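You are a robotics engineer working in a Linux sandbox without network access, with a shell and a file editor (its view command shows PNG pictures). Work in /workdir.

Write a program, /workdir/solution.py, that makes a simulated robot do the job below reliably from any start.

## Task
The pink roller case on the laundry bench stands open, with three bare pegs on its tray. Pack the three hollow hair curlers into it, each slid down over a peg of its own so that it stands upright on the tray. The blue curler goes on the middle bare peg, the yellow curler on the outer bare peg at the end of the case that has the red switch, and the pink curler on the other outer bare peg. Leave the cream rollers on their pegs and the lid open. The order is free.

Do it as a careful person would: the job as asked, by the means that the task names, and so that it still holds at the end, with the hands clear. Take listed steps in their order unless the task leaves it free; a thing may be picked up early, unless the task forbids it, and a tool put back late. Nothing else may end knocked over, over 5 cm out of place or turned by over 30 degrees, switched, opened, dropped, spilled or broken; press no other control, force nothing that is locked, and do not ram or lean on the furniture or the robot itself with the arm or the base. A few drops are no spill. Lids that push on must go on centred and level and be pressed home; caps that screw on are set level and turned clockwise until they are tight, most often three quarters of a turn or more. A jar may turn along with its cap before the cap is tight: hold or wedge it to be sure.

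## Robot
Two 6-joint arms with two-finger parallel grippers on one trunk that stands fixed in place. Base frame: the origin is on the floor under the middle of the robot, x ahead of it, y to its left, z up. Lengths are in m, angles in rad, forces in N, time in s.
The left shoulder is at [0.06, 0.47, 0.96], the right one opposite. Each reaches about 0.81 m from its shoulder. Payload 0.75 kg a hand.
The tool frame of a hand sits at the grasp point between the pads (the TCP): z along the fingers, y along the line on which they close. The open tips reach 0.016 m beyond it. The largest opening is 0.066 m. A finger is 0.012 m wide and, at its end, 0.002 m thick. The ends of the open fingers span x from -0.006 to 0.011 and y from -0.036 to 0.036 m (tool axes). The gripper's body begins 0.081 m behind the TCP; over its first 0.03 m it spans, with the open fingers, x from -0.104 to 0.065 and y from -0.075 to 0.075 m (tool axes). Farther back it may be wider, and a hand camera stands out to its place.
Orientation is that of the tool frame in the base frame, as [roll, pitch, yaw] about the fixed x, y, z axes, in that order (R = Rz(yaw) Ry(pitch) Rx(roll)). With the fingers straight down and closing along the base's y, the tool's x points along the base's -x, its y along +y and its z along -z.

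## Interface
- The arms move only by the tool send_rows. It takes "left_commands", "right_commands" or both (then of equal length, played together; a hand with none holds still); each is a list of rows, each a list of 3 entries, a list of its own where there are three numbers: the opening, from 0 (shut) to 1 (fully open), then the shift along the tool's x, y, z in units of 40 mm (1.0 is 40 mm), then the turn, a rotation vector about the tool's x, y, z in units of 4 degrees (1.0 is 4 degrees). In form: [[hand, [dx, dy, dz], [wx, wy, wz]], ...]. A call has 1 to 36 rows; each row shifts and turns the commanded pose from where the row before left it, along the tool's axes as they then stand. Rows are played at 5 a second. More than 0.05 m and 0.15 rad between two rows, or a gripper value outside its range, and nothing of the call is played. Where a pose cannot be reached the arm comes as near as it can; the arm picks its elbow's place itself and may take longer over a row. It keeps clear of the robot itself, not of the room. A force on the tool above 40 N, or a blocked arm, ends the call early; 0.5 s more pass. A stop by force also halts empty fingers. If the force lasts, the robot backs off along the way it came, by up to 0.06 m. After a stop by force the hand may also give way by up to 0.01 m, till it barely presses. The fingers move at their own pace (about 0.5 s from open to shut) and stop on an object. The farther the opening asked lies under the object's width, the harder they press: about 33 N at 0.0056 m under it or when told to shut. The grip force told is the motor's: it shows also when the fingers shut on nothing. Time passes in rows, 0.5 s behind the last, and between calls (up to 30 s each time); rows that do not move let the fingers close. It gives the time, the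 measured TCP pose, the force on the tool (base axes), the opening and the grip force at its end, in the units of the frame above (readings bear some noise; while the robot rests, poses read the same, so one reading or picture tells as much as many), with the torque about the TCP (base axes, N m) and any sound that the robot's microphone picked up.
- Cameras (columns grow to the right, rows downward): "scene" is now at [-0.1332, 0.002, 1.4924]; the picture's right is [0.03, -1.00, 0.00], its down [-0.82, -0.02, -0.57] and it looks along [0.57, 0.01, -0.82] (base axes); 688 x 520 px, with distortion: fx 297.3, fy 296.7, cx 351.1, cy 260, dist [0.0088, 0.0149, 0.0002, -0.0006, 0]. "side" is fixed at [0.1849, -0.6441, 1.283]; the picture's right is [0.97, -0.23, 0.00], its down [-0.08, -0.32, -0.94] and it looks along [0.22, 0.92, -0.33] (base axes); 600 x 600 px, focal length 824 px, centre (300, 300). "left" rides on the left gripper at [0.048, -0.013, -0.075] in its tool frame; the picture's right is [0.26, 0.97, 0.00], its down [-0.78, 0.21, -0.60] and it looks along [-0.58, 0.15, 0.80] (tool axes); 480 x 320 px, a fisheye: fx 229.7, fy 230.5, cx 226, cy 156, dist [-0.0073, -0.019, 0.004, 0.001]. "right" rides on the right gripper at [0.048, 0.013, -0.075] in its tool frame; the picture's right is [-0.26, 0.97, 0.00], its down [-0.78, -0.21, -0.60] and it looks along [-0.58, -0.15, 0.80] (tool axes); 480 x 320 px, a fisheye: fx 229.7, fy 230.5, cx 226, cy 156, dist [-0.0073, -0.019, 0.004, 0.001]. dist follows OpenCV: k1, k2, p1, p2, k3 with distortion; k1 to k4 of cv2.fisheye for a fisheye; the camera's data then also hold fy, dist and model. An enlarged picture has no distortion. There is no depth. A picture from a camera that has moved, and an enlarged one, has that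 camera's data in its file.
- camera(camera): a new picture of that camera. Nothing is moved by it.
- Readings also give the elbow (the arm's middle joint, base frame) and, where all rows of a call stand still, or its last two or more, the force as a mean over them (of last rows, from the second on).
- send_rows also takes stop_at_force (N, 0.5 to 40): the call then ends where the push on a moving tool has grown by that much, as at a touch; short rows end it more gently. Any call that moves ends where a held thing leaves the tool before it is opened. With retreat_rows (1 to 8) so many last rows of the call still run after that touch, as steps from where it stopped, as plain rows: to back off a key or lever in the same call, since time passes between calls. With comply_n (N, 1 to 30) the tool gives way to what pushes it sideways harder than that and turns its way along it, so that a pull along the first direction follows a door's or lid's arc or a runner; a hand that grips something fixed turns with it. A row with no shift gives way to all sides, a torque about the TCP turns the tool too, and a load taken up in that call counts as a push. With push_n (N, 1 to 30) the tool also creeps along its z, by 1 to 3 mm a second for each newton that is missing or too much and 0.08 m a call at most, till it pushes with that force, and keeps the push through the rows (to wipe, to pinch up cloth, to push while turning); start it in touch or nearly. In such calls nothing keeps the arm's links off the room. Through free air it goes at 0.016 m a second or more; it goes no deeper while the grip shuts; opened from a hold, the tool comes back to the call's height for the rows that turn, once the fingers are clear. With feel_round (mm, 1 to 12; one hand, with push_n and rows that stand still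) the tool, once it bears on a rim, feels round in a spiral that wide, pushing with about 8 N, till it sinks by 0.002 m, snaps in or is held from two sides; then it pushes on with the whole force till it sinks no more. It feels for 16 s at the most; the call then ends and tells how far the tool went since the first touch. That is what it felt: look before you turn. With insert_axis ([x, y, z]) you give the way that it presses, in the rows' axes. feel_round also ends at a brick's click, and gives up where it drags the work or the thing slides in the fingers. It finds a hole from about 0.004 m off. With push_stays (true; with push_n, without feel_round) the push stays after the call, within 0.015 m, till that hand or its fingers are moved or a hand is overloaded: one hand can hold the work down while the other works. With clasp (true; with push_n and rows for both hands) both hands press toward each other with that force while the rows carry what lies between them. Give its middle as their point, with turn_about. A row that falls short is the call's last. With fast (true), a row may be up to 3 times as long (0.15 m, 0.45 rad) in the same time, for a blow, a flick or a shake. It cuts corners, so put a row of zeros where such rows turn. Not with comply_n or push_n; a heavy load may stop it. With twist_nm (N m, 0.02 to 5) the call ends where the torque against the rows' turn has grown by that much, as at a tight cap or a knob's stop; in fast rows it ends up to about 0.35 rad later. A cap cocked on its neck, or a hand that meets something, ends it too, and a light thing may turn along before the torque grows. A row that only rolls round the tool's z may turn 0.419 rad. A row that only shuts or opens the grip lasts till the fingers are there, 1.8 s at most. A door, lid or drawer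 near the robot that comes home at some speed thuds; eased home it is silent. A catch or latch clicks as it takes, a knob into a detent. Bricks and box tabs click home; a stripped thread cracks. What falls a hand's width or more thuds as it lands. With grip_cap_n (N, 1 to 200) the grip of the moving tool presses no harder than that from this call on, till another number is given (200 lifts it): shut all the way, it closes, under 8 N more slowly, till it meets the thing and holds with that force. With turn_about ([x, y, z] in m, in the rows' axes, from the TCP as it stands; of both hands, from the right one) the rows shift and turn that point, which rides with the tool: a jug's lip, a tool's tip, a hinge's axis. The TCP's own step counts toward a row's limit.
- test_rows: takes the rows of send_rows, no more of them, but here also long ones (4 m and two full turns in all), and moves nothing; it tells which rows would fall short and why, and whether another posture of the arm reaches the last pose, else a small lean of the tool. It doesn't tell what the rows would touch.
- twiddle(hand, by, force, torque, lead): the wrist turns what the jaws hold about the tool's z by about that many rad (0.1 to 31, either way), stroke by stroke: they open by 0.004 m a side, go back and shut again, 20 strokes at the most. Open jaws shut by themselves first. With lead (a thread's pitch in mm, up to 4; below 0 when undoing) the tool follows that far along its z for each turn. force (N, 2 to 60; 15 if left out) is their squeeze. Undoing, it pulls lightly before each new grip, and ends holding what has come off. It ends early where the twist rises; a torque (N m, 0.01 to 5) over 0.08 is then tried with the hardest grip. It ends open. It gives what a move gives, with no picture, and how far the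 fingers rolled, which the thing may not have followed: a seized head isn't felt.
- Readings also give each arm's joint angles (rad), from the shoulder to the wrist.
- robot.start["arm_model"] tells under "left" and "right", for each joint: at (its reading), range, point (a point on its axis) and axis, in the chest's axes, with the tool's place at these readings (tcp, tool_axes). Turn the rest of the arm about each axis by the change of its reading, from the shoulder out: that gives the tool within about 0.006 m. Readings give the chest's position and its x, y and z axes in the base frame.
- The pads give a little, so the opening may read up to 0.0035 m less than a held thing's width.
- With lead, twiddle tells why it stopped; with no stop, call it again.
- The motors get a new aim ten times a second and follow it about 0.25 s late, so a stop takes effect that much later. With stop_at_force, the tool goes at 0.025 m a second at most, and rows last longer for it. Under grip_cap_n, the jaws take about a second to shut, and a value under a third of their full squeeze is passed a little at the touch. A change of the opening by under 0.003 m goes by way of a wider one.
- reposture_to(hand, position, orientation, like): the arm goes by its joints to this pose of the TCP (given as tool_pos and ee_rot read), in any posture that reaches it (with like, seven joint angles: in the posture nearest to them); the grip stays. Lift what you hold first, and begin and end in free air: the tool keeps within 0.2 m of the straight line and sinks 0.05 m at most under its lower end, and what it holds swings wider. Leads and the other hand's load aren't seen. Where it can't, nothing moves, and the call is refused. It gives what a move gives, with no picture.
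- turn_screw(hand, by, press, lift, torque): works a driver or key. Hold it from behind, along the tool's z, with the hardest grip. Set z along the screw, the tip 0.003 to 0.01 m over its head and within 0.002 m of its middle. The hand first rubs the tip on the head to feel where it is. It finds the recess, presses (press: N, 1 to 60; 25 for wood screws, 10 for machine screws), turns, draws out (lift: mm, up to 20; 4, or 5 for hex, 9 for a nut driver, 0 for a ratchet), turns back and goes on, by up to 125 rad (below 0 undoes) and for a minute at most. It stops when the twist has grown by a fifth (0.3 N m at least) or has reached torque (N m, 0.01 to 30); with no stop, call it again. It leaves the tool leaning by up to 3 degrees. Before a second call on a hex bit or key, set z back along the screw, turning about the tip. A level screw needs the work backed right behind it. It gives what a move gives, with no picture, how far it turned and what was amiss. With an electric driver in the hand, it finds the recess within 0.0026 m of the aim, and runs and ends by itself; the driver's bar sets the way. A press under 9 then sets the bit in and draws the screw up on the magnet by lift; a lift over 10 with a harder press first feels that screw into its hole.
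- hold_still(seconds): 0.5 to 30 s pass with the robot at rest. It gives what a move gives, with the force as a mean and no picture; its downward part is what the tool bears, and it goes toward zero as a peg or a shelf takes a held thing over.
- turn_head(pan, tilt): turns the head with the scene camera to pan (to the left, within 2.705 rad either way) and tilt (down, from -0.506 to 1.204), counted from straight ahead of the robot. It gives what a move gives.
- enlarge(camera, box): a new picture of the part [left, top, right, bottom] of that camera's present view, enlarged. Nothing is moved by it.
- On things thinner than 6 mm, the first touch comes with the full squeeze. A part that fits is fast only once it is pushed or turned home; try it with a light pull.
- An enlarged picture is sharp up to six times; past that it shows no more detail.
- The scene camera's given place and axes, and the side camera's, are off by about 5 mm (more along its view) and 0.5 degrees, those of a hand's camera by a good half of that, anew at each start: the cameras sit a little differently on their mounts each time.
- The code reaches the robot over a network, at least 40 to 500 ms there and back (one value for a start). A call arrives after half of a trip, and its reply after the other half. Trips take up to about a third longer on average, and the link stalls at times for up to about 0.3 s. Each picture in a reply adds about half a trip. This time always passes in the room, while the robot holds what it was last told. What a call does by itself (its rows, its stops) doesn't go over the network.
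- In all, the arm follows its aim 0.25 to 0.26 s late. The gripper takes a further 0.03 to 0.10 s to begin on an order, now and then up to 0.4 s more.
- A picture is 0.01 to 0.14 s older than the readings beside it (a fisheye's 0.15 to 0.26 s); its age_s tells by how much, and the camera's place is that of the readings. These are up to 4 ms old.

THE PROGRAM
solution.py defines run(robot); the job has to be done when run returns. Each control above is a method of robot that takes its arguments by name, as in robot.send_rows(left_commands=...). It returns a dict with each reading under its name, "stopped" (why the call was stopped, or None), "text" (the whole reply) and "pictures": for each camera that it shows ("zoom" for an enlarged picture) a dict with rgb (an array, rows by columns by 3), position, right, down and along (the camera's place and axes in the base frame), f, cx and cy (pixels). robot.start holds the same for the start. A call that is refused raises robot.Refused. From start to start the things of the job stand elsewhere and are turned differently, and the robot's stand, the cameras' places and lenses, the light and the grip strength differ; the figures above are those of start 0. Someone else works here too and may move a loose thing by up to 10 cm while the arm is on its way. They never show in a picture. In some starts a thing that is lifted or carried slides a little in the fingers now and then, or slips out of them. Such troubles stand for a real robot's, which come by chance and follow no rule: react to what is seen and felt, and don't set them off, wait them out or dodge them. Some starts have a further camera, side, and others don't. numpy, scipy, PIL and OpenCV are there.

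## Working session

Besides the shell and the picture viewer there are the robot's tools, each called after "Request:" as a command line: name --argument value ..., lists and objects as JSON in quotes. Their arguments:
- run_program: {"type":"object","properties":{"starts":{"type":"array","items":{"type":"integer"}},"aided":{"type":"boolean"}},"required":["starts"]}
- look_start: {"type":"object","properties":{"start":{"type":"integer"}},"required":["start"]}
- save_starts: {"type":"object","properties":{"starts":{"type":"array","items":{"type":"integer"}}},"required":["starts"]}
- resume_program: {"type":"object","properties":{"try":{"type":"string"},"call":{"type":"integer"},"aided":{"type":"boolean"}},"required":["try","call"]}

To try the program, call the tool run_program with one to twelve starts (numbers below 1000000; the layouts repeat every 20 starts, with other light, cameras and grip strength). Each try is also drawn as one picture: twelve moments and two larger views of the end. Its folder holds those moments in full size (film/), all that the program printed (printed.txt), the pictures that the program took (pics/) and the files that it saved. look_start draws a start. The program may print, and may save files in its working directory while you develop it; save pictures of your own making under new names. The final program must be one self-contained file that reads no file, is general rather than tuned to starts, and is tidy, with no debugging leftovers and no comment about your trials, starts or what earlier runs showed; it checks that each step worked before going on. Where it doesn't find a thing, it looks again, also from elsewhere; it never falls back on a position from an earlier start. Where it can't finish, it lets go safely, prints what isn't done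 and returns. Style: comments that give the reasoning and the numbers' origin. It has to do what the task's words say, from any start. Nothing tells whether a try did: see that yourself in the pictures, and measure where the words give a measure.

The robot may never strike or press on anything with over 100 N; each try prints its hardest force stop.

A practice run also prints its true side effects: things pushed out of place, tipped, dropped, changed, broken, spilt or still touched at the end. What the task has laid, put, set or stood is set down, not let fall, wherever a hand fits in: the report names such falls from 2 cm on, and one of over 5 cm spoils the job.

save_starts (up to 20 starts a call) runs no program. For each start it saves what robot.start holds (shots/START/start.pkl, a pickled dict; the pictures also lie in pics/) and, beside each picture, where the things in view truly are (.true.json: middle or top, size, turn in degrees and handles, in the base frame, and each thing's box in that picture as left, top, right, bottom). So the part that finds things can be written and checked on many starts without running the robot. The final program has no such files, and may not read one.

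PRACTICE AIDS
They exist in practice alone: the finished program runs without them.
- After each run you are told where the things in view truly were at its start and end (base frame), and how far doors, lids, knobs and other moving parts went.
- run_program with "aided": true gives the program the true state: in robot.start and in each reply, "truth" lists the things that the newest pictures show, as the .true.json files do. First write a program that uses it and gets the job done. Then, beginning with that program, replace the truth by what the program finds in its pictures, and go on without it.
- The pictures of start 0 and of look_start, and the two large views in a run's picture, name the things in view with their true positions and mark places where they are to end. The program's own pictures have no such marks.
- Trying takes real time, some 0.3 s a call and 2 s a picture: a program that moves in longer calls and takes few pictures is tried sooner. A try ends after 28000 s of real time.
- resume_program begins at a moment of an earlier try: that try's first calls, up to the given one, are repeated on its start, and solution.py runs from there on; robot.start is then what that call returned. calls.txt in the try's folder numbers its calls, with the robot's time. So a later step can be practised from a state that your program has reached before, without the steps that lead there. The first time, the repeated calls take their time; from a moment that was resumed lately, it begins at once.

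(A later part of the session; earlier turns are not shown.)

Request:
run_program --starts '[1,2,3,4,5,9]' --aided true

```text
start 1: the program ran to its end; ended at 183 s after 89 calls; force stops 0; side effects: none; picture: runs/005_start1/film.png
truly, at the start (base frame, m): hair curler middle [0.356, -0.015, 0.891], turned -173.0 degrees; front left roller peg top [0.474, 0.16, 0.9], turned -90.0 degrees; hair curler middle [0.429, -0.059, 0.891], turned -8.0 degrees; front middle roller peg top [0.474, 0.09, 0.9], turned -90.0 degrees; hair curler middle [0.35, -0.06, 0.891], turned 180.0 degrees; front right roller peg top [0.474, 0.02, 0.9], turned -90.0 degrees; ultrasonic cleaning tablet middle [0.332, 0.185, 0.864], turned 180.0 degrees; roller set switch middle [0.414, 0.045, 0.894], turned to -0.0 degrees (shut 0.0, open 20.0); ultrasonic cleaning tablet middle [0.34, 0.225, 0.864], turned 180.0 degrees; ultrasonic cleaning tablet middle [0.328, 0.27, 0.864], turned 180.0 degrees; heated roller set middle [0.494, 0.09, 0.917], turned -90.0 degrees; heated roller middle [0.546, 0.09, 0.929], turned -90.0 degrees; heated roller middle [0.546, 0.16, 0.929], turned -90.0 degrees; heated roller middle [0.546, 0.02, 0.929], turned -90.0 degrees; roller set lid middle [0.618, 0.09, 1.077], turned to 115.0 degrees (shut 0.0, open 115.0); ultrasonic cleaner start button middle [0.51, 0.344, 0.923], slid to -0.0 (shut 0.0, open 0.003)
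truly, at the end (base frame, m): hair curler middle [0.477, 0.159, 0.931], turned -162.0 degrees; front left roller peg top [0.474, 0.16, 0.9], turned -90.0 degrees; hair curler middle [0.473, 0.092, 0.931], turned 21.0 degrees; front middle roller peg top [0.474, 0.09, 0.9], turned -90.0 degrees; hair curler middle [0.477, 0.022, 0.931], turned 152.0 degrees; front right roller peg top [0.474, 0.02, 0.9], turned -90.0 degrees; ultrasonic cleaner lid middle [0.45, 0.428, 0.97], turned to -0.0 degrees (shut 0.0, open 105.0); ultrasonic cleaner middle [0.45, 0.415, 0.912], turned 0.0 degrees; ultrasonic cleaner start button middle [0.51, 0.344, 0.923], slid to -0.0 (shut 0.0, open 0.003); ultrasonic cleaning tablet middle [0.328, 0.27, 0.864], turned 180.0 degrees; ultrasonic cleaning tablet middle [0.34, 0.225, 0.864], turned 180.0 degrees; ultrasonic cleaning tablet middle [0.332, 0.185, 0.864], turned 180.0 degrees; ultrasonic cleaner plug middle [0.41, 0.687, 1.0], turned 0.0 degrees; heated roller middle [0.546, 0.16, 0.929], turned -90.0 degrees; ultrasonic cleaner cord middle [0.418, 0.615, 0.885]; heated roller middle [0.546, 0.09, 0.929], turned -90.0 degrees
truly, parts that move: roller set switch turns from 0 (shut) to 20 (open) degrees: -0 at the start, -0 to -0 on the way, -0 at the end; roller set lid turns from 0 (shut) to 115 (open) degrees: 115 at the start, 115 to 115 on the way, 115 at the end; ultrasonic cleaner start button slides from 0 (shut) to 3 (open) mm: -0 at the start, -0 to -0 on the way, -0 at the end; ultrasonic cleaner lid turns from 0 (shut) to 105 (open) degrees: -0 at the start, -0 to -0 on the way, -0 at the end; peg drawer slides from 0 (shut) to 320 (open) mm: 0 at the start, 0 to 0 on the way, 0 at the end
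{'blue': array([ 0.4315136 , -0.0547676 ,  0.89652175]), 'yellow': array([ 0.35266532, -0.05533323,  0.89696603]), 'pink': array([ 0.35818864, -0.01050543,  0.89714633])}
blue left 3.0330367403125087 34.999999999999986
miss 0.048 [-0.70047181 -0.0275542  -1.02713854]
miss 0.025 [ 0.0866967  -0.73450667  0.03630213]
miss 0.001 [-1.16828048  1.04689499 -0.87340156]
{'blue': array([0.47516086, 0.09619977, 0.9369547 ]), 'yellow': array([ 0.35256475, -0.05545396,  0.89668558]), 'pink': array([ 0.35823886, -0.01052008,  0.89701125])}
yellow right 1.5677584432301446 39.99999999999999
miss 0.048 [0.24292463 0.7446596  0.32738911]
miss 0.025 [0.57441622 0.22664737 0.90760469]
miss 0.001 [0.01764089 0.01183581 0.40585069]
{'blue': array([0.47500422, 0.09624804, 0.9369723 ]), 'yellow': array([0.4787311 , 0.02608269, 0.93698664]), 'pink': array([ 0.3583079 , -0.01067365,  0.89715128])}
pink left 0.869541830163726 29.999999999999993
miss 0.048 [ 0.01461734 -0.0565227  -1.5344374 ]
miss 0.025 [-1.85146153 -1.01173592  1.14798813]
miss 0.001 [ 1.08476564 -0.50489232 -0.57755437]
{'blue': array([0.47479813, 0.09618425, 0.93715425]), 'yellow': array([0.47864809, 0.02605868, 0.93718544]), 'pink': array([0.47848002, 0.16320408, 0.93721871])}
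not done []

start 2: the program ran to its end; ended at 196 s after 106 calls; force stops 0; side effects: none; picture: runs/005_start2/film.png
truly, at the start (base frame, m): hair curler middle [0.365, 0.041, 0.891], turned -73.0 degrees; front left roller peg top [0.474, 0.16, 0.9], turned -90.0 degrees; hair curler middle [0.44, -0.07, 0.891], turned 180.0 degrees; front middle roller peg top [0.474, 0.09, 0.9], turned -90.0 degrees; hair curler middle [0.349, -0.047, 0.891], turned -134.0 degrees; front right roller peg top [0.474, 0.02, 0.9], turned -90.0 degrees; ultrasonic cleaning tablet middle [0.332, 0.185, 0.864], turned 180.0 degrees; ultrasonic cleaning tablet middle [0.34, 0.225, 0.864], turned 180.0 degrees; ultrasonic cleaning tablet middle [0.328, 0.27, 0.864], turned 180.0 degrees; roller set switch middle [0.414, 0.045, 0.894], turned to -0.0 degrees (shut 0.0, open 20.0); heated roller middle [0.546, 0.16, 0.929], turned -90.0 degrees; heated roller set middle [0.494, 0.09, 0.917], turned -90.0 degrees; heated roller middle [0.546, 0.09, 0.929], turned -90.0 degrees; ultrasonic cleaner start button middle [0.51, 0.344, 0.923], slid to -0.0 (shut 0.0, open 0.003); ultrasonic cleaner lid middle [0.45, 0.428, 0.97], turned to -0.0 degrees (shut 0.0, open 105.0); heated roller middle [0.546, 0.02, 0.929], turned -90.0 degrees
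truly, at the end (base frame, m): hair curler middle [0.477, 0.159, 0.931], turned -112.0 degrees; front left roller peg top [0.474, 0.16, 0.9], turned -90.0 degrees; hair curler middle [0.475, 0.09, 0.931], turned 170.0 degrees; front middle roller peg top [0.474, 0.09, 0.9], turned -90.0 degrees; hair curler middle [0.476, 0.021, 0.931], turned -127.0 degrees; front right roller peg top [0.474, 0.02, 0.9], turned -90.0 degrees; ultrasonic cleaner lid middle [0.45, 0.428, 0.97], turned to -0.0 degrees (shut 0.0, open 105.0); ultrasonic cleaner middle [0.45, 0.415, 0.912], turned 0.0 degrees; ultrasonic cleaner start button middle [0.51, 0.344, 0.923], slid to -0.0 (shut 0.0, open 0.003); ultrasonic cleaning tablet middle [0.328, 0.27, 0.864], turned 180.0 degrees; ultrasonic cleaning tablet middle [0.34, 0.225, 0.864], turned 180.0 degrees; ultrasonic cleaning tablet middle [0.332, 0.185, 0.864], turned 180.0 degrees; heated roller middle [0.546, 0.16, 0.929], turned -90.0 degrees; ultrasonic cleaner plug middle [0.41, 0.687, 1.0], turned 0.0 degrees; ultrasonic cleaner cord middle [0.418, 0.615, 0.885]; heated roller middle [0.546, 0.09, 0.929], turned -90.0 degrees
truly, parts that move: roller set switch turns from 0 (shut) to 20 (open) degrees: -0 at the start, -0 to -0 on the way, -0 at the end; ultrasonic cleaner start button slides from 0 (shut) to 3 (open) mm: -0 at the start, -0 to -0 on the way, -0 at the end; ultrasonic cleaner lid turns from 0 (shut) to 105 (open) degrees: -0 at the start, -0 to -0 on the way, -0 at the end; roller set lid turns from 0 (shut) to 115 (open) degrees: 115 at the start, 115 to 115 on the way, 115 at the end; peg drawer slides from 0 (shut) to 320 (open) mm: 0 at the start, 0 to 0 on the way, 0 at the end
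{'blue': array([ 0.44177484, -0.07201132,  0.87275979]), 'yellow': array([ 0.35076013, -0.04869897,  0.87319989]), 'pink': array([0.36660827, 0.03925962, 0.87334015])}
blue right 2.498823497146335 45.0
miss 0.048 [ 1.24484657 -1.87441473  2.43575212]
miss 0.048 [-0.02728294  1.37087649  4.98066736]
miss 0.048 [-0.4998334  -0.39365706  0.24514786]
miss 0.025 [ 0.30377882  0.6229901  -0.32692254]
miss 0.001 [ 0.54500719 -0.75859779  0.74223769]
{'blue': array([0.47671895, 0.08816521, 0.9135126 ]), 'yellow': array([ 0.35114859, -0.04884786,  0.8732181 ]), 'pink': array([0.36676839, 0.03915718, 0.87343181])}
yellow right 1.1810945903202397 34.999999999999986
miss 0.048 [-0.81234346  0.1154402   2.93998831]
miss 0.048 [-0.61937046 -0.62889801 -0.93384433]
miss 0.025 [-1.46948158  0.12720698  1.37958468]
miss 0.001 [ 1.46750619  0.88481706 -0.50322869]
{'blue': array([0.47703637, 0.08825543, 0.91314472]), 'yellow': array([0.47791366, 0.01927437, 0.91308134]), 'pink': array([0.36707769, 0.03925444, 0.87310701])}
pink left 1.0569677574868335 29.999999999999993
miss 0.048 [-0.03706957 -0.07275878  0.71964104]
miss 0.025 [-0.85085922 -1.55369106  0.33542579]
miss 0.001 [ 1.12577547 -0.09667259 -0.89272685]
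{'blue': array([0.477484  , 0.08829924, 0.91294692]), 'yellow': array([0.47836933, 0.01927956, 0.91290411]), 'pink': array([0.47890574, 0.15727892, 0.91279274])}
not done []

start 3: the program ran to its end; ended at 204 s after 92 calls; force stops 0; side effects: none; picture: runs/005_start3/film.png
truly, at the start (base frame, m): hair curler middle [0.355, 0.059, 0.891], turned -154.0 degrees; front left roller peg top [0.474, 0.16, 0.9], turned -90.0 degrees; hair curler middle [0.45, -0.062, 0.891], turned 19.0 degrees; front middle roller peg top [0.474, 0.09, 0.9], turned -90.0 degrees; hair curler middle [0.391, -0.078, 0.891], turned -169.0 degrees; front right roller peg top [0.474, 0.02, 0.9], turned -90.0 degrees; ultrasonic cleaning tablet middle [0.332, 0.185, 0.864], turned 180.0 degrees; ultrasonic cleaning tablet middle [0.34, 0.225, 0.864], turned 180.0 degrees; roller set switch middle [0.414, 0.045, 0.894], turned to -0.0 degrees (shut 0.0, open 20.0); ultrasonic cleaning tablet middle [0.328, 0.27, 0.864], turned 180.0 degrees; heated roller middle [0.546, 0.16, 0.929], turned -90.0 degrees; heated roller middle [0.546, 0.09, 0.929], turned -90.0 degrees; heated roller set middle [0.494, 0.09, 0.917], turned -90.0 degrees; roller set lid middle [0.618, 0.09, 1.077], turned to 115.0 degrees (shut 0.0, open 115.0); ultrasonic cleaner start button middle [0.51, 0.344, 0.923], slid to -0.0 (shut 0.0, open 0.003); heated roller middle [0.546, 0.02, 0.929], turned -90.0 degrees
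truly, at the end (base frame, m): hair curler middle [0.475, 0.16, 0.931], turned -174.0 degrees; front left roller peg top [0.474, 0.16, 0.9], turned -90.0 degrees; hair curler middle [0.473, 0.091, 0.931], turned -81.0 degrees; front middle roller peg top [0.474, 0.09, 0.9], turned -90.0 degrees; hair curler middle [0.475, 0.019, 0.931], turned -170.0 degrees; front right roller peg top [0.474, 0.02, 0.9], turned -90.0 degrees; ultrasonic cleaner lid middle [0.45, 0.428, 0.97], turned to -0.0 degrees (shut 0.0, open 105.0); ultrasonic cleaner middle [0.45, 0.415, 0.912], turned 0.0 degrees; ultrasonic cleaner start button middle [0.51, 0.344, 0.923], slid to -0.0 (shut 0.0, open 0.003); ultrasonic cleaning tablet middle [0.328, 0.27, 0.864], turned 180.0 degrees; ultrasonic cleaning tablet middle [0.34, 0.225, 0.864], turned 180.0 degrees; ultrasonic cleaning tablet middle [0.332, 0.185, 0.864], turned 180.0 degrees; heated roller middle [0.546, 0.16, 0.929], turned -90.0 degrees; ultrasonic cleaner plug middle [0.41, 0.687, 1.0], turned 0.0 degrees; ultrasonic cleaner cord middle [0.418, 0.615, 0.885]; heated roller middle [0.546, 0.09, 0.929], turned -90.0 degrees
truly, parts that move: roller set switch turns from 0 (shut) to 20 (open) degrees: -0 at the start, -0 to -0 on the way, -0 at the end; roller set lid turns from 0 (shut) to 115 (open) degrees: 115 at the start, 115 to 115 on the way, 115 at the end; ultrasonic cleaner start button slides from 0 (shut) to 3 (open) mm: -0 at the start, -0 to -0 on the way, -0 at the end; ultrasonic cleaner lid turns from 0 (shut) to 105 (open) degrees: -0 at the start, -0 to -0 on the way, -0 at the end; peg drawer slides from 0 (shut) to 320 (open) mm: 0 at the start, 0 to 0 on the way, 0 at the end
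{'blue': array([ 0.44676759, -0.06243877,  0.89603248]), 'yellow': array([ 0.38810323, -0.07809984,  0.89630807]), 'pink': array([0.35187012, 0.05869819, 0.89653811])}
blue right 4.589099984012217 50.0
miss 0.048 [-0.34941396  0.03654539  0.5288419 ]
miss 0.025 [-1.05188095  0.22017864 -0.30656919]
miss 0.001 [-0.83988501  0.22820401  0.11449968]
{'blue': array([0.47002806, 0.09038817, 0.93663513]), 'yellow': array([ 0.38818446, -0.07808499,  0.89624973]), 'pink': array([0.35204413, 0.0587201 , 0.89649234])}
yellow right 1.2190450229371115 34.999999999999986
miss 0.048 [-0.10152294 -1.22890563  0.62908145]
miss 0.025 [1.41618797 0.27168377 2.79620191]
miss 0.025 [ 0.57547613 -0.31033387  0.72084641]
miss 0.001 [ 1.15581353 -0.72663695  0.59895866]
{'blue': array([0.47025051, 0.09047292, 0.93635591]), 'yellow': array([0.47234704, 0.01918023, 0.93618251]), 'pink': array([0.3522852 , 0.05871406, 0.89627028])}
pink left 0.8863757849718512 29.999999999999993
miss 0.048 [-0.67121588  2.22191481  0.65306261]
miss 0.025 [-1.79377058 -0.79000349 -0.0394732 ]
miss 0.001 [ 2.46322825 -0.83674117 -0.55175575]
miss 0.001 [-0.05875839  0.46411625 -0.72949402]
{'blue': array([0.47072523, 0.09051676, 0.93596671]), 'yellow': array([0.47279425, 0.01917654, 0.93595749]), 'pink': array([0.47190133, 0.16006335, 0.9360703 ])}
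not done []

start 4: the program ran to its end; ended at 154 s after 95 calls; force stops 0; side effects: none; picture: runs/005_start4/film.png
truly, at the start (base frame, m): hair curler middle [0.35, 0.047, 0.891], turned -126.0 degrees; front left roller peg top [0.474, 0.16, 0.9], turned -90.0 degrees; hair curler middle [0.417, -0.066, 0.891], turned -144.0 degrees; front middle roller peg top [0.474, 0.09, 0.9], turned -90.0 degrees; hair curler middle [0.34, -0.059, 0.891], turned -77.0 degrees; front right roller peg top [0.474, 0.02, 0.9], turned -90.0 degrees; ultrasonic cleaning tablet middle [0.332, 0.185, 0.864], turned 180.0 degrees; ultrasonic cleaning tablet middle [0.34, 0.225, 0.864], turned 180.0 degrees; ultrasonic cleaning tablet middle [0.328, 0.27, 0.864], turned 180.0 degrees; roller set switch middle [0.414, 0.045, 0.894], turned to -0.0 degrees (shut 0.0, open 20.0); heated roller middle [0.546, 0.16, 0.929], turned -90.0 degrees; heated roller set middle [0.494, 0.09, 0.917], turned -90.0 degrees; heated roller middle [0.546, 0.09, 0.929], turned -90.0 degrees; ultrasonic cleaner start button middle [0.51, 0.344, 0.923], slid to -0.0 (shut 0.0, open 0.003); ultrasonic cleaner lid middle [0.45, 0.428, 0.97], turned to -0.0 degrees (shut 0.0, open 105.0); heated roller middle [0.546, 0.02, 0.929], turned -90.0 degrees
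truly, at the end (base frame, m): hair curler middle [0.474, 0.16, 0.931], turned -160.0 degrees; front left roller peg top [0.474, 0.16, 0.9], turned -90.0 degrees; hair curler middle [0.475, 0.09, 0.931], turned -104.0 degrees; front middle roller peg top [0.474, 0.09, 0.9], turned -90.0 degrees; hair curler middle [0.475, 0.02, 0.931], turned -70.0 degrees; front right roller peg top [0.474, 0.02, 0.9], turned -90.0 degrees; ultrasonic cleaner lid middle [0.45, 0.428, 0.97], turned to -0.0 degrees (shut 0.0, open 105.0); ultrasonic cleaner middle [0.45, 0.415, 0.912], turned 0.0 degrees; ultrasonic cleaning tablet middle [0.328, 0.27, 0.864], turned 180.0 degrees; ultrasonic cleaner start button middle [0.51, 0.344, 0.923], slid to -0.0 (shut 0.0, open 0.003); ultrasonic cleaning tablet middle [0.34, 0.225, 0.864], turned 180.0 degrees; ultrasonic cleaning tablet middle [0.332, 0.185, 0.864], turned 180.0 degrees; heated roller middle [0.546, 0.16, 0.929], turned -90.0 degrees; ultrasonic cleaner plug middle [0.41, 0.687, 1.0], turned 0.0 degrees; ultrasonic cleaner cord middle [0.418, 0.615, 0.885]; heated roller middle [0.546, 0.09, 0.929], turned -90.0 degrees
truly, parts that move: roller set switch turns from 0 (shut) to 20 (open) degrees: -0 at the start, -0 to -0 on the way, -0 at the end; ultrasonic cleaner start button slides from 0 (shut) to 3 (open) mm: -0 at the start, -0 to -0 on the way, -0 at the end; ultrasonic cleaner lid turns from 0 (shut) to 105 (open) degrees: -0 at the start, -0 to -0 on the way, -0 at the end; roller set lid turns from 0 (shut) to 115 (open) degrees: 115 at the start, 115 to 115 on the way, 115 at the end; peg drawer slides from 0 (shut) to 320 (open) mm: 0 at the start, 0 to 0 on the way, 0 at the end
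{'blue': array([ 0.41908249, -0.06895317,  0.88790146]), 'yellow': array([ 0.34192151, -0.06172169,  0.88845388]), 'pink': array([0.35173908, 0.04418226, 0.88859692])}
blue left 2.330709172661501 39.99999999999999
miss 0.048 [ 0.25077223 -1.45050948  0.01526495]
miss 0.025 [0.40922422 0.58587564 0.69658984]
miss 0.001 [ 0.60799272  0.04120114 -0.46407747]
{'blue': array([0.47695469, 0.08720987, 0.92862811]), 'yellow': array([ 0.34182023, -0.06167154,  0.88844193]), 'pink': array([0.35177772, 0.0441712 , 0.88865235])}
yellow right 1.2055897745420816 34.999999999999986
miss 0.048 [-0.49842375  0.55403441 -0.98928347]
miss 0.025 [-1.36061512  0.14258377  1.15824984]
miss 0.001 [ 0.14494704  0.16903054 -0.3081323 ]
{'blue': array([0.47689552, 0.08723107, 0.92861039]), 'yellow': array([0.47694086, 0.01710756, 0.92856052]), 'pink': array([0.35181385, 0.04414   , 0.88866831])}
pink left 0.8341746633436895 29.999999999999993
miss 0.048 [-1.32580848 -0.02465159  0.18553761]
miss 0.025 [-0.34715211 -0.40692446  0.26862796]
miss 0.001 [ 3.20781491 -0.68523818 -0.26082722]
miss 0.001 [-0.46811425  0.56373099 -0.6791756 ]
{'blue': array([0.4773738 , 0.08726832, 0.92814873]), 'yellow': array([0.47739619, 0.01707788, 0.92817943]), 'pink': array([0.47621378, 0.15710057, 0.92821001])}
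not done []

start 5: the program ran to its end; ended at 173 s after 96 calls; force stops 0; side effects: none; picture: runs/005_start5/film.png
truly, at the start (base frame, m): hair curler middle [0.352, 0.099, 0.891], turned -107.0 degrees; front left roller peg top [0.474, 0.21, 0.9], turned -90.0 degrees; hair curler middle [0.457, -0.015, 0.891], turned -163.0 degrees; front middle roller peg top [0.474, 0.14, 0.9], turned -90.0 degrees; hair curler middle [0.372, -0.02, 0.891], turned 174.0 degrees; front right roller peg top [0.474, 0.07, 0.9], turned -90.0 degrees; ultrasonic cleaning tablet middle [0.332, 0.235, 0.864], turned -180.0 degrees; ultrasonic cleaning tablet middle [0.34, 0.275, 0.864], turned -180.0 degrees; roller set switch middle [0.414, 0.095, 0.894], turned to -0.0 degrees (shut 0.0, open 20.0); ultrasonic cleaning tablet middle [0.328, 0.32, 0.864], turned -180.0 degrees; heated roller middle [0.546, 0.21, 0.929], turned -90.0 degrees; heated roller middle [0.546, 0.14, 0.929], turned -90.0 degrees; heated roller set middle [0.494, 0.14, 0.917], turned -90.0 degrees; roller set lid middle [0.618, 0.14, 1.077], turned to 115.0 degrees (shut 0.0, open 115.0); ultrasonic cleaner start button middle [0.51, 0.394, 0.923], slid to -0.0 (shut 0.0, open 0.003); heated roller middle [0.546, 0.07, 0.929], turned -90.0 degrees
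truly, at the end (base frame, m): hair curler middle [0.476, 0.209, 0.931], turned -99.0 degrees; front left roller peg top [0.474, 0.21, 0.9], turned -90.0 degrees; hair curler middle [0.475, 0.142, 0.931], turned -133.0 degrees; front middle roller peg top [0.474, 0.14, 0.9], turned -90.0 degrees; hair curler middle [0.474, 0.07, 0.931], turned -124.0 degrees; front right roller peg top [0.474, 0.07, 0.9], turned -90.0 degrees; ultrasonic cleaner lid middle [0.45, 0.478, 0.97], turned to -0.0 degrees (shut 0.0, open 105.0); ultrasonic cleaning tablet middle [0.328, 0.32, 0.864], turned -180.0 degrees; ultrasonic cleaner start button middle [0.51, 0.394, 0.923], slid to -0.0 (shut 0.0, open 0.003); ultrasonic cleaning tablet middle [0.34, 0.275, 0.864], turned -180.0 degrees; ultrasonic cleaner middle [0.45, 0.465, 0.912], turned 0.0 degrees; ultrasonic cleaning tablet middle [0.332, 0.235, 0.864], turned -180.0 degrees; heated roller middle [0.546, 0.21, 0.929], turned -90.0 degrees; roller set switch middle [0.414, 0.095, 0.894], turned to -0.0 degrees (shut 0.0, open 20.0); heated roller middle [0.546, 0.14, 0.929], turned -90.0 degrees; roller set lid middle [0.618, 0.14, 1.077], turned to 115.0 degrees (shut 0.0, open 115.0)
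truly, parts that move: roller set switch turns from 0 (shut) to 20 (open) degrees: -0 at the start, -0 to -0 on the way, -0 at the end; roller set lid turns from 0 (shut) to 115 (open) degrees: 115 at the start, 115 to 115 on the way, 115 at the end; ultrasonic cleaner start button slides from 0 (shut) to 3 (open) mm: -0 at the start, -0 to -0 on the way, -0 at the end; ultrasonic cleaner lid turns from 0 (shut) to 105 (open) degrees: -0 at the start, -0 to -0 on the way, -0 at the end; peg drawer slides from 0 (shut) to 320 (open) mm: 0 at the start, 0 to 0 on the way, 0 at the end
{'blue': array([ 0.45817103, -0.01353776,  0.89247587]), 'yellow': array([ 0.37318218, -0.01826458,  0.89292913]), 'pink': array([0.35311138, 0.1006237 , 0.89317667])}
blue left 1.8882943995251915 34.999999999999986
miss 0.048 [-0.60224268 -0.51863548 -1.48457621]
miss 0.025 [ 0.49191002 -0.30004679  1.22338829]
miss 0.001 [ 0.17843174  1.40319899 -0.89154262]
{'blue': array([0.47563723, 0.14361729, 0.93318696]), 'yellow': array([ 0.3731897 , -0.01822085,  0.8929652 ]), 'pink': array([0.35337857, 0.10065792, 0.89312872])}
pink left 0.796387903402754 29.999999999999993
miss 0.048 [ 1.16675667  1.22820903 -0.31074889]
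miss 0.025 [-3.06497155 -2.17323442  1.93092525]
miss 0.025 [-0.5241569   0.17185392 -0.92905421]
miss 0.001 [ 0.53066163 -0.23796684 -0.26633074]
{'blue': array([0.4763858 , 0.14373995, 0.93250961]), 'yellow': array([ 0.37380029, -0.01824805,  0.89234678]), 'pink': array([0.47771011, 0.21100407, 0.93244343])}
yellow left 1.2968390193843304 34.999999999999986
miss 0.048 [-0.08284793  1.46212482 -4.08562397]
miss 0.048 [-1.24953041  0.80665665  0.07942339]
miss 0.025 [-1.31163909 -0.27938607  0.13518045]
miss 0.001 [ 0.00164156 -0.3015054  -1.36703763]
{'blue': array([0.47694109, 0.14388081, 0.93207838]), 'yellow': array([0.47655494, 0.07193724, 0.93194176]), 'pink': array([0.47836154, 0.21115206, 0.93199987])}
not done []

start 9: the program ran to its end; ended at 154 s after 90 calls; force stops 0; side effects: none; picture: runs/005_start9/film.png
truly, at the start (base frame, m): hair curler middle [0.414, 0.017, 0.891], turned 84.0 degrees; front left roller peg top [0.524, 0.16, 0.9], turned -90.0 degrees; hair curler middle [0.478, -0.076, 0.891], turned -102.0 degrees; front middle roller peg top [0.524, 0.09, 0.9], turned -90.0 degrees; hair curler middle [0.411, -0.049, 0.891], turned -115.0 degrees; front right roller peg top [0.524, 0.02, 0.9], turned -90.0 degrees; ultrasonic cleaning tablet middle [0.382, 0.185, 0.864], turned -180.0 degrees; ultrasonic cleaning tablet middle [0.39, 0.225, 0.864], turned -180.0 degrees; ultrasonic cleaning tablet middle [0.378, 0.27, 0.864], turned -180.0 degrees; roller set switch middle [0.464, 0.045, 0.894], turned to -0.0 degrees (shut 0.0, open 20.0); heated roller middle [0.596, 0.16, 0.929], turned -90.0 degrees; heated roller middle [0.596, 0.09, 0.929], turned -90.0 degrees; heated roller set middle [0.544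, 0.09, 0.917], turned -90.0 degrees; ultrasonic cleaner lid middle [0.5, 0.428, 0.97], turned to -0.0 degrees (shut 0.0, open 105.0); roller set lid middle [0.668, 0.09, 1.077], turned to 115.0 degrees (shut 0.0, open 115.0); ultrasonic cleaner start button middle [0.56, 0.344, 0.923], slid to -0.0 (shut 0.0, open 0.003)
truly, at the end (base frame, m): hair curler middle [0.522, 0.159, 0.931], turned 80.0 degrees; front left roller peg top [0.524, 0.16, 0.9], turned -90.0 degrees; hair curler middle [0.523, 0.091, 0.931], turned -63.0 degrees; front middle roller peg top [0.524, 0.09, 0.9], turned -90.0 degrees; hair curler middle [0.524, 0.021, 0.931], turned -110.0 degrees; front right roller peg top [0.524, 0.02, 0.9], turned -90.0 degrees; ultrasonic cleaner lid middle [0.5, 0.428, 0.97], turned to -0.0 degrees (shut 0.0, open 105.0); ultrasonic cleaning tablet middle [0.378, 0.27, 0.864], turned -180.0 degrees; ultrasonic cleaner middle [0.5, 0.415, 0.912], turned 0.0 degrees; ultrasonic cleaning tablet middle [0.39, 0.225, 0.864], turned -180.0 degrees; ultrasonic cleaner start button middle [0.56, 0.344, 0.923], slid to -0.0 (shut 0.0, open 0.003); ultrasonic cleaning tablet middle [0.382, 0.185, 0.864], turned -180.0 degrees; ultrasonic cleaner plug middle [0.46, 0.687, 1.0], turned 0.0 degrees; ultrasonic cleaner cord middle [0.468, 0.615, 0.885]; heated roller middle [0.596, 0.16, 0.929], turned -90.0 degrees; roller set switch middle [0.464, 0.045, 0.894], turned to -0.0 degrees (shut 0.0, open 20.0)
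truly, parts that move: roller set switch turns from 0 (shut) to 20 (open) degrees: -0 at the start, -0 to -0 on the way, -0 at the end; ultrasonic cleaner lid turns from 0 (shut) to 105 (open) degrees: -0 at the start, -0 to -0 on the way, -0 at the end; roller set lid turns from 0 (shut) to 115 (open) degrees: 115 at the start, 115 to 115 on the way, 115 at the end; ultrasonic cleaner start button slides from 0 (shut) to 3 (open) mm: -0 at the start, -0 to -0 on the way, -0 at the end; peg drawer slides from 0 (shut) to 320 (open) mm: 0 at the start, 0 to 0 on the way, 0 at the end
{'blue': array([ 0.48220065, -0.06935733,  0.88821757]), 'yellow': array([ 0.41509095, -0.04216665,  0.88881796]), 'pink': array([0.41779695, 0.02377853, 0.88885444])}
pink left 1.509838022225514 29.999999999999993
miss 0.048 [ 1.06051768 -0.16693949 -0.27007492]
miss 0.025 [0.42130331 1.10487227 0.88156507]
miss 0.001 [-1.49761872 -0.13305814  0.27566158]
{'blue': array([ 0.48240167, -0.06939994,  0.88818366]), 'yellow': array([ 0.41544056, -0.04222883,  0.88875433]), 'pink': array([0.52592667, 0.16555267, 0.9289198 ])}
yellow left 1.644132416943794 39.99999999999999
miss 0.048 [-0.04991051 -0.55589771 -1.4544168 ]
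miss 0.025 [-0.54832966 -0.91939322 -0.6176525 ]
miss 0.001 [-0.51080125  0.26183153  0.60498972]
{'blue': array([ 0.48266359, -0.06952073,  0.88810321]), 'yellow': array([0.52758479, 0.02717726, 0.92888103]), 'pink': array([0.52610285, 0.16554236, 0.92888908])}
blue left 4.551439566320887 45.0
miss 0.048 [-0.21216415 -0.35072798  0.6758851 ]
miss 0.025 [ 1.76576284  0.33467948 -2.67982484]
miss 0.025 [ 0.90716122 -0.32323377  1.1885037 ]
miss 0.001 [-0.52018055  0.63648948  1.04019589]
{'blue': array([0.52760292, 0.09709555, 0.92857201]), 'yellow': array([0.52791656, 0.02709814, 0.92869776]), 'pink': array([0.5265466 , 0.16560769, 0.92867452])}
not done []
```

```bash
cd /workdir && sed -i "s|^d=glob.glob.*|d=glob.glob('runs/%03d_*%s'%(int(a.run.split('_')[0]),('start'+a.run.split('_')[1]) if '_' in a.run else ''))[0]|" replay.py && for s in 1 2 3 4 5 9; do python3 replay.py 5_$s > v/r5_$s.txt 2>&1 & [ $s = 2 -o $s = 4 ] && wait; done; wait; for s in 2 3; do echo == $s; grep -E "held|curl" v/r5_$s.txt | grep held| cut -c1-190; done
```

```text
== 2
16 held blue 54/71=0.77|case 103/251=0.41 at [-32.8 -160.0 -10.5] tilt 1.3 est-true [  0.2   1.0  -1.5] true tilt 0 in hand [  9.6  -0.2  13.4] 45.6 -0.1 op 0.0285
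19 held blue 53/71=0.76|case 58/111=0.53 at [-32.5 -162.8  85.6] tilt 1.5 est-true [  0.5  -0.8  -1.4] true tilt 1 in hand [  9.7  -0.4  14.2] 44.8 0.1 op 0.0285
21 held blue 52/71=0.74|case 204/307=0.67 at [  3.1  -1.7  90.1] tilt 3.0 est-true [  0.1   0.3   0.1] true tilt 1 in hand [  9.5  -0.6  13.7] 47.1 0.1 op 0.0285
25 held blue 50/71=0.71|case 209/310=0.67 at [  1.5  -1.5  81.4] tilt 0.8 est-true [  0.5  -0.5   0.4] true tilt 3 in hand [  9.3  -0.5  13.5] 48.1 0.1 op 0.0285
29 held blue 52/71=0.73|case 227/332=0.69 at [ -0.3   1.0  84.0] tilt 0.8 est-true [  0.7  -0.0  -0.0] true tilt 5 in hand [  9.4  -0.5  13.4] 47.8 0.2 op 0.0285
32 held blue 50/70=0.72|case 229/338=0.68 at [ -0.7  -0.5  79.2] tilt 0.4 est-true [  0.3  -0.5   0.2] true tilt 4 in hand [  9.4  -0.4  13.5] 47.7 0.3 op 0.0285
34 held blue 53/72=0.74|case 185/293=0.63 at [  0.2   0.3  55.7] tilt 0.6 est-true [  0.2   0.3   0.7] true tilt 4 in hand [  9.5  -0.4  13.8] 47.1 -0.0 op 0.0285
36 held blue 55/71=0.78|case 115/201=0.57 at [  0.3  -1.3  32.7] tilt 1.1 est-true [  0.3  -0.3   0.7] true tilt 3 in hand [  9.5  -0.4  13.1] 46.3 -0.5 op 0.0285
53 held yell 62/102=0.61 at [-127.2 -139.0  -8.2] tilt 5.3 est-true [ -2.2  -0.0  -0.2] true tilt 5 in hand [ 10.4  -0.0  13.1] 30.2 -1.9 op 0.0286
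56 held yell 64/102=0.63 at [-127.8 -138.2  87.8] tilt 5.2 est-true [  0.2  -2.2  -0.2] true tilt 5 in hand [ 10.5  -0.2  13.1] 30.5 -2.0 op 0.0286
58 held yell 58/103=0.57|case 121/203=0.60 at [ -1.9 -69.6  91.9] tilt 0.8 est-true [ -0.9  -0.6  -0.1] true tilt 1 in hand [ 10.8  -0.2  12.7] 30.3 -2.3 op 0.0286
62 held yell 60/103=0.59|case 106/177=0.60 at [ -0.7 -70.0  81.9] tilt 0.3 est-true [ -1.7  -1.0  -0.1] true tilt 1 in hand [ 10.8  -0.3  12.3] 29.9 -2.5 op 0.0286
66 held yell 61/103=0.60|case 102/173=0.59 at [ -0.6 -70.4  78.1] tilt 0.5 est-true [ -1.6  -0.4   0.1] true tilt 1 in hand [ 10.7  -0.3  12.5] 30.0 -2.3 op 0.0286
70 held yell 61/101=0.61|case 91/157=0.58 at [ -1.5 -70.6  57.4] tilt 1.3 est-true [ -1.5  -0.6   1.4] true tilt 0 in hand [ 11.2  -0.4  11.5] 29.1 -2.9 op 0.0286
74 held yell 59/103=0.58|case 115/208=0.55 at [  1.7 -68.6  31.5] tilt 1.1 est-true [ -1.3  -0.6   0.5] true tilt 1 in hand [ 10.6  -0.2  12.8] 30.3 -2.5 op 0.0286
88 held pink 70/110=0.64 at [-109.2 -47.4  -8.9] tilt 0.6 est-true [ -1.2   2.6   0.1] true tilt 0 in hand [  8.0   0.3  16.6] 29.1 0.4 op 0.0312
91 held pink 63/110=0.58|case 80/116=0.69 at [-107.8 -48.3  85.9] tilt 0.6 est-true [ -0.8   1.7   0.9] true tilt 0 in hand [  8.3   0.0  16.4] 29.2 0.8 op 0.0312
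93 held pink 56/110=0.51|case 71/138=0.52 at [ -0.7  72.3  85.9] tilt 0.3 est-true [ -1.7   1.3   0.9] true tilt 1 in hand [  7.7   0.6  17.4] 29.9 0.0 op 0.0312
97 held pink 58/110=0.53|case 64/122=0.53 at [ -0.4  69.9  79.7] tilt 0.6 est-true [ -1.4   1.9   0.7] true tilt 1 in hand [  7.5   0.7  17.6] 29.8 -0.2 op 0.0312
99 held pink 65/110=0.59|case 61/117=0.53 at [ -1.0  68.9  56.3] tilt 0.8 est-true [ -2.0   1.9   1.3] true tilt 1 in hand [  7.9   0.3  16.9] 29.4 0.4 op 0.0312
101 held pink 63/110=0.58|case 65/150=0.44 at [  1.2  69.9  31.1] tilt 0.1 est-true [ -1.8   0.9   0.1] true tilt 0 in hand [  8.0   0.2  16.8] 29.5 0.3 op 0.0312
== 3
18 held blue 46/70=0.67 at [-24.7 -153.6  -9.0] tilt 1.0 est-true [ -0.7  -1.6   0.0] true tilt 0 in hand [ 11.0  -0.3  12.0] 48.8 0.4 op 0.0323
21 held blue 51/70=0.74|case 247/457=0.54 at [-25.2 -153.3  83.6] tilt 0.2 est-true [ -0.2  -0.3  -1.4] true tilt 0 in hand [ 11.1  -0.2  12.3] 49.6 0.6 op 0.0321
23 held blue 44/69=0.64|case 195/282=0.69 at [ -3.5  -9.8  86.7] tilt 2.5 est-true [  0.5   0.2  -0.3] true tilt 3 in hand [ 16.7   0.4   6.7] 50.0 0.0 op 0.0287
25 held blue 43/69=0.63|case 175/263=0.67 at [ -0.9  -0.5  79.5] tilt 1.5 est-true [  0.1  -0.5   0.5] true tilt 1 in hand [ 16.9   0.5   5.4] 48.7 0.4 op 0.0286
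27 held blue 46/68=0.68|case 158/257=0.62 at [ -1.1  -0.0  55.7] tilt 0.5 est-true [ -0.1  -1.0   0.7] true tilt 1 in hand [ 17.1   0.6   5.2] 48.2 -0.2 op 0.0286
29 held blue 47/68=0.71|case 117/201=0.58 at [ -0.5   0.5  32.1] tilt 0.8 est-true [ -0.5  -0.5   1.1] true tilt 1 in hand [ 16.9   0.6   5.5] 48.9 -0.3 op 0.0286
43 held yell 70/110=0.64|case 133/315=0.42 at [-81.1 -168.8  -9.9] tilt 0.3 est-true [ -0.1   0.2  -0.9] true tilt 0 in hand [ 10.5  -0.0  15.7] 34.8 -0.3 op 0.0325
46 held yell 64/109=0.59 at [-82.4 -169.1  85.7] tilt 2.8 est-true [  1.6  -2.1  -1.3] true tilt 1 in hand [ 11.2  -0.0  14.8] 31.8 -0.8 op 0.0325
48 held yell 68/111=0.61|case 136/241=0.57 at [ -1.7 -66.5  92.6] tilt 2.8 est-true [ -0.7   0.5  -0.4] true tilt 2 in hand [ 10.4   0.0  16.1] 35.4 -0.5 op 0.0325
51 held yell 68/114=0.60|case 105/187=0.57 at [ -0.2 -71.2  79.6] tilt 0.3 est-true [ -1.2   0.8  -0.4] true tilt 1 in hand [ 10.5   0.0  15.9] 35.4 -0.2 op 0.0325
55 held yell 68/111=0.62|case 101/167=0.61 at [  0.9 -70.1  58.8] tilt 1.1 est-true [ -2.1  -0.1   0.8] true tilt 1 in hand [ 10.8   0.1  15.1] 34.5 0.0 op 0.0325
57 held yell 64/109=0.59|case 101/165=0.62 at [ -0.4 -71.4  56.7] tilt 2.7 est-true [ -2.4  -0.4   0.7] true tilt 0 in hand [ 11.8  -0.1  14.2] 31.8 -0.1 op 0.0325
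59 held yell 62/110=0.57|case 107/199=0.54 at [  2.1 -69.5  32.6] tilt 2.9 est-true [ -0.9  -0.5   0.6] true tilt 3 in hand [ 10.9  -0.2  15.1] 34.7 -0.1 op 0.0325
73 held pink 80/108=0.75 at [-119.8 -31.5  -8.3] tilt 0.5 est-true [ -0.8   0.5  -0.3] true tilt 0 in hand [  9.2   0.2  16.8] 29.9 -0.0 op 0.0316
76 held pink 69/108=0.65|case 118/175=0.67 at [-117.1 -32.2  87.8] tilt 0.7 est-true [ -0.1  -0.2  -0.2] true tilt 1 in hand [  9.4   0.1  16.5] 29.9 0.3 op 0.0316
78 held pink 60/108=0.56|case 81/134=0.61 at [  0.2  73.0  91.5] tilt 0.1 est-true [ -0.8   1.0   0.5] true tilt 1 in hand [  9.1   0.3  17.2] 30.1 0.1 op 0.0316
80 held pink 57/108=0.53|case 67/112=0.61 at [ -1.0  72.1  79.7] tilt 0.6 est-true [ -2.0   1.1   1.7] true tilt 1 in hand [  9.1   0.4  17.1] 30.1 -0.3 op 0.0316
82 held pink 65/108=0.61 at [ -1.6  69.5  56.0] tilt 0.7 est-true [ -2.6   1.5   2.0] true tilt 0 in hand [  9.2   0.2  16.9] 29.9 0.1 op 0.0316
84 held pink 67/108=0.62|case 67/126=0.54 at [  2.4  69.1  31.4] tilt 0.1 est-true [ -1.6   0.1   0.4] true tilt 0 in hand [  9.2   0.2  16.8] 30.3 0.2 op 0.0316
87 held pink 67/108=0.63|case 67/127=0.53 at [ -0.2  70.4  31.3] tilt 0.2 est-true [ -1.2   0.4   0.3] true tilt 0 in hand [  9.2   0.2  16.8] 30.3 0.2 op 0.0316
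```

```bash
cd /workdir && cat > summ.py <<'E'
import sys,re,numpy as np
for f in sys.argv[1:]:
    print('==',f);prev=None;G=[]
    for l in open(f):
        m=re.match(r'(\d+) held (\w+) \d+/(\d+)=([\d.]+)(?:\|case \d+/(\d+)=([\d.]+))?.* at \[(.*?)\] tilt ([\d.]+) est-true \[(.*?)\] true tilt (\d+) in hand \[(.*?)\] (\S+) (\S+) op (\S+)',l)
        if m:
            v=lambda s:np.array(s.split(),float)
            if m[2]!=prev: G.append([])
            prev=m[2];G[-1].append((m[2],float(m[4]),v(m[9]),v(m[11]),float(m[12]),float(m[14]),int(m[10]),float(m[8]),float(m[6] or 0),int(m[1])))
        elif 'FAILED' in l or 'STOPPED' in l or 'again' in l or re.match(r'\d+ \[',l): print(l.strip()[:200])
    for g in G:
        print(g[0][9],g[0][0],'match %.2f'%min(x[1] for x in g),'case',' '.join('%.2f'%x[8] for x in g[2:]),'err',np.abs([x[2] for x in g[2:] or g]).max(0),'slide',np.ptp([x[3] for x in g],axis=0).round(1),'slant',g[0][4],min(x[4] for x in g),max(x[4] for x in g),'op',g[0][5],g[-1][5],'tilt err %.0f'%max(abs(x[6]-x[7]) for x in g))
E
python3 summ.py v/r5_*.txt; grep curl v/r5_3.txt | cut -c1-180
```

```text
== v/r5_1.txt
20 blue match 0.69 case 0.58 0.59 0.55 0.51 err [1.3 0.6 1. ] slide [0.9 0.2 1.2] slant 35.9 34.9 35.9 op 0.0284 0.0284 tilt err 1
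47 yell match 0.56 case 0.69 0.66 0.68 0.66 err [0.9 1.6 1. ] slide [1.3 1.1 0.9] slant 39.9 39.9 45.8 op 0.0322 0.0322 tilt err 5
72 pink match 0.46 case 0.41 0.46 0.47 0.49 err [1.5 0.9 1.3] slide [1.  0.4 1.5] slant 30.7 29.8 30.9 op 0.0287 0.0287 tilt err 2
== v/r5_2.txt
16 blue match 0.71 case 0.67 0.67 0.69 0.68 0.63 0.57 err [0.7 0.5 0.7] slide [0.4 0.4 1.1] slant 45.6 44.8 48.1 op 0.0285 0.0285 tilt err 4
53 yell match 0.57 case 0.60 0.60 0.59 0.58 0.55 err [1.7 1.  1.4] slide [0.8 0.4 1.6] slant 30.2 29.1 30.5 op 0.0286 0.0286 tilt err 1
88 pink match 0.51 case 0.52 0.53 0.53 0.44 err [2.  1.9 1.3] slide [0.8 0.7 1.2] slant 29.1 29.1 29.9 op 0.0312 0.0312 tilt err 1
== v/r5_3.txt
18 blue match 0.63 case 0.69 0.67 0.62 0.58 err [0.5 1.  1.1] slide [6.1 0.9 7.1] slant 48.8 48.2 50.0 op 0.0323 0.0286 tilt err 1
43 yell match 0.57 case 0.57 0.57 0.61 0.62 0.54 err [2.4 0.8 0.8] slide [1.4 0.3 1.9] slant 34.8 31.8 35.4 op 0.0325 0.0325 tilt err 3
73 pink match 0.53 case 0.61 0.61 0.00 0.54 0.53 err [2.6 1.5 2. ] slide [0.3 0.3 0.7] slant 29.9 29.9 30.3 op 0.0316 0.0316 tilt err 1
== v/r5_4.txt
20 blue match 0.71 case 0.67 0.68 0.65 0.54 err [1.1 0.5 0.8] slide [0.9 0.4 1. ] slant 38.7 38.5 41.3 op 0.029 0.029 tilt err 1
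46 yell match 0.56 case 0.59 0.57 0.58 0.56 err [1.5 0.6 1.1] slide [0.6 0.5 1.2] slant 35.8 34.4 35.8 op 0.0285 0.0283 tilt err 0
73 pink match 0.53 case 0.55 0.54 0.56 0.46 0.44 err [2.7 1.4 2.3] slide [2.5 0.5 1.1] slant 30.3 29.8 30.3 op 0.0324 0.0283 tilt err 2
== v/r5_5.txt
14 blue match 0.72 case 0.67 0.67 0.64 0.57 err [1.1 0.9 0.5] slide [0.8 0.3 1.1] slant 36.0 35.5 36.0 op 0.0326 0.0326 tilt err 1
43 pink match 0.47 case 0.54 0.51 0.58 0.58 0.49 err [1.7 0.8 1.3] slide [1.  0.9 1.6] slant 31.3 30.9 31.4 op 0.0286 0.0286 tilt err 2
72 yell match 0.61 case 0.67 0.72 0.70 0.00 0.00 err [0.6 0.3 0.8] slide [0.5 0.3 0.5] slant 35.4 35.2 37.1 op 0.029 0.0288 tilt err 1
== v/r5_9.txt
14 pink match 0.47 case 0.51 0.50 0.49 0.45 err [1.4 0.4 0.7] slide [2.2 1.4 4.1] slant 29.3 25.9 29.3 op 0.029 0.0287 tilt err 2
41 yell match 0.77 case 0.70 0.71 0.71 0.63 err [1.5 1.  1. ] slide [2.2 0.3 2.3] slant 40.2 35.7 40.5 op 0.029 0.0287 tilt err 3
67 blue match 0.61 case 0.67 0.69 0.63 0.65 0.00 err [3.8 0.7 1.9] slide [0.8 0.6 5.3] slant 43.5 41.7 44.4 op 0.0287 0.0287 tilt err 2
7 curl fing 89/108=0.83|case 246/468=0.53|blue 91/111=0.83 at [-23.6 -152.9  -9.1] tilt 0.8 est-true [  0.4  -0.9  -0.1] true tilt 0 in hand [ 50.4  -4.2 169.6] 52.9 3.4 op 0.066
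9 curl case 90/227=0.40|blue 122/154=0.79 at [-25.2 -153.1  -9.1] tilt 0.7 est-true [ -1.2  -1.1  -0.1] true tilt 0 in hand [ 16.9   0.7  69.4] 50.1 1.8 op 0.066
14 curl blue 68/108=0.63 at [-25.3 -153.1  -9.2] tilt 0.7 est-true [ -1.3  -1.1  -0.2] true tilt 0 in hand [ 15.1   0.4  14.7] 50.1 -0.3 op 0.05
16 curl blue 69/108=0.64 at [-25.0 -153.0  -9.1] tilt 0.7 est-true [ -1.0  -1.0  -0.1] true tilt 0 in hand [ 11.1  -0.4  12.8] 50.1 0.0 op 0.05
36 curl case 280/486=0.58|yell 99/154=0.65 at [-83.6 -168.4  -9.4] tilt 0.2 est-true [ -0.6  -0.4  -0.4] true tilt 0 in hand [ -7.8   1.5 163.2] 35.1 -1.2 op 0.0656
38 curl case 239/429=0.56|yell 101/154=0.66 at [-83.6 -168.6  -9.6] tilt 0.2 est-true [ -0.6  -0.6  -0.6] true tilt 0 in hand [  7.4   0.9  76.0] 34.8 -0.4 op 0.0656
41 curl case 156/356=0.44|yell 103/154=0.67 at [-83.1 -167.8  -9.9] tilt 0.1 est-true [ -0.1   0.2  -0.9] true tilt 0 in hand [ 10.0   2.0  16.0] 34.7 -0.1 op 0.0496
66 curl fing 92/108=0.86|case 135/253=0.54|pink 118/154=0.77 at [-119.3 -31.6  -9.2] tilt 0.5 est-true [ -0.3  -0.6  -0.2] true tilt 0 in hand [-17.1   5.6 171.6] 30.6 -0.9 op 0.06
68 curl case 89/163=0.55|pink 106/154=0.69 at [-119.8 -30.8  -9.0] tilt 0.4 est-true [ -0.8   0.2   0.0] true tilt 0 in hand [ -2.3  -0.2  74.2] 30.1 -0.3 op 0.066
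71 curl pink 102/154=0.67 at [-120.3 -30.8  -9.0] tilt 0.3 est-true [ -1.3   0.2   0.0] true tilt 0 in hand [  8.5   0.0  16.9] 29.8 -0.1 op 0.05
```

```bash
cd /workdir && grep -E "(held|curl) .*blue" v/r5_9.txt | cut -c1-200; python3 replay.py 5_9 -i 56:86 > /dev/null
```

```text
60 curl case 227/359=0.63|blue 113/154=0.74 at [-43.8 -168.2 -11.2] tilt 0.4 est-true [  2.2  -2.2  -2.2] true tilt 0 in hand [ 20.4   5.3 165.0] 44.3 -0.2 op 0.0655
62 curl case 89/151=0.59|blue 109/154=0.71 at [-43.2 -167.9 -11.2] tilt 0.3 est-true [  2.8  -1.9  -2.2] true tilt 0 in hand [ 14.8  -0.2  72.6] 44.9 0.3 op 0.0655
65 curl blue 59/114=0.52 at [-44.3 -167.1 -11.1] tilt 0.3 est-true [  1.7  -1.1  -2.1] true tilt 0 in hand [ 12.1   0.2  13.2] 45.0 0.2 op 0.0497
67 held blue 47/73=0.65 at [-44.2 -167.1 -11.4] tilt 1.3 est-true [  0.8  -1.1  -2.4] true tilt 0 in hand [ 12.5   0.4  13.2] 43.5 -0.3 op 0.0287
70 held blue 52/72=0.72|case 143/187=0.77 at [-45.8 -163.0 110.5] tilt 2.7 est-true [ -0.8   1.0   0.5] true tilt 1 in hand [ 12.4   0.3  11.7] 41.7 -0.4 op 0.0287
72 held blue 50/67=0.76|case 185/276=0.67 at [ -1.3  -3.3 103.9] tilt 3.0 est-true [ -2.3  -0.3   1.9] true tilt 4 in hand [ 12.9  -0.2   8.9] 44.0 -0.5 op 0.0287
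76 held blue 42/70=0.61|case 158/228=0.69 at [ -0.8  -0.4  79.7] tilt 1.1 est-true [ -3.8  -0.4   1.7] true tilt 1 in hand [ 12.9  -0.2   7.9] 43.1 -0.3 op 0.0287
79 held blue 48/72=0.68|case 68/109=0.63 at [  1.2   0.3  53.3] tilt 1.1 est-true [ -0.8  -0.7  -0.7] true tilt 2 in hand [ 13.2   0.2  11.5] 41.9 -0.4 op 0.0287
83 held blue 50/72=0.71|case 76/118=0.65 at [  1.5  -0.0  57.2] tilt 1.3 est-true [ -0.5  -0.0   0.2] true tilt 3 in hand [ 12.9   0.3  11.6] 43.0 0.0 op 0.0287
85 held blue 55/72=0.78 at [  0.1   0.3  33.0] tilt 1.2 est-true [  0.1   0.3   1.0] true tilt 2 in hand [ 13.0   0.2  11.1] 44.4 -0.7 op 0.0287
```

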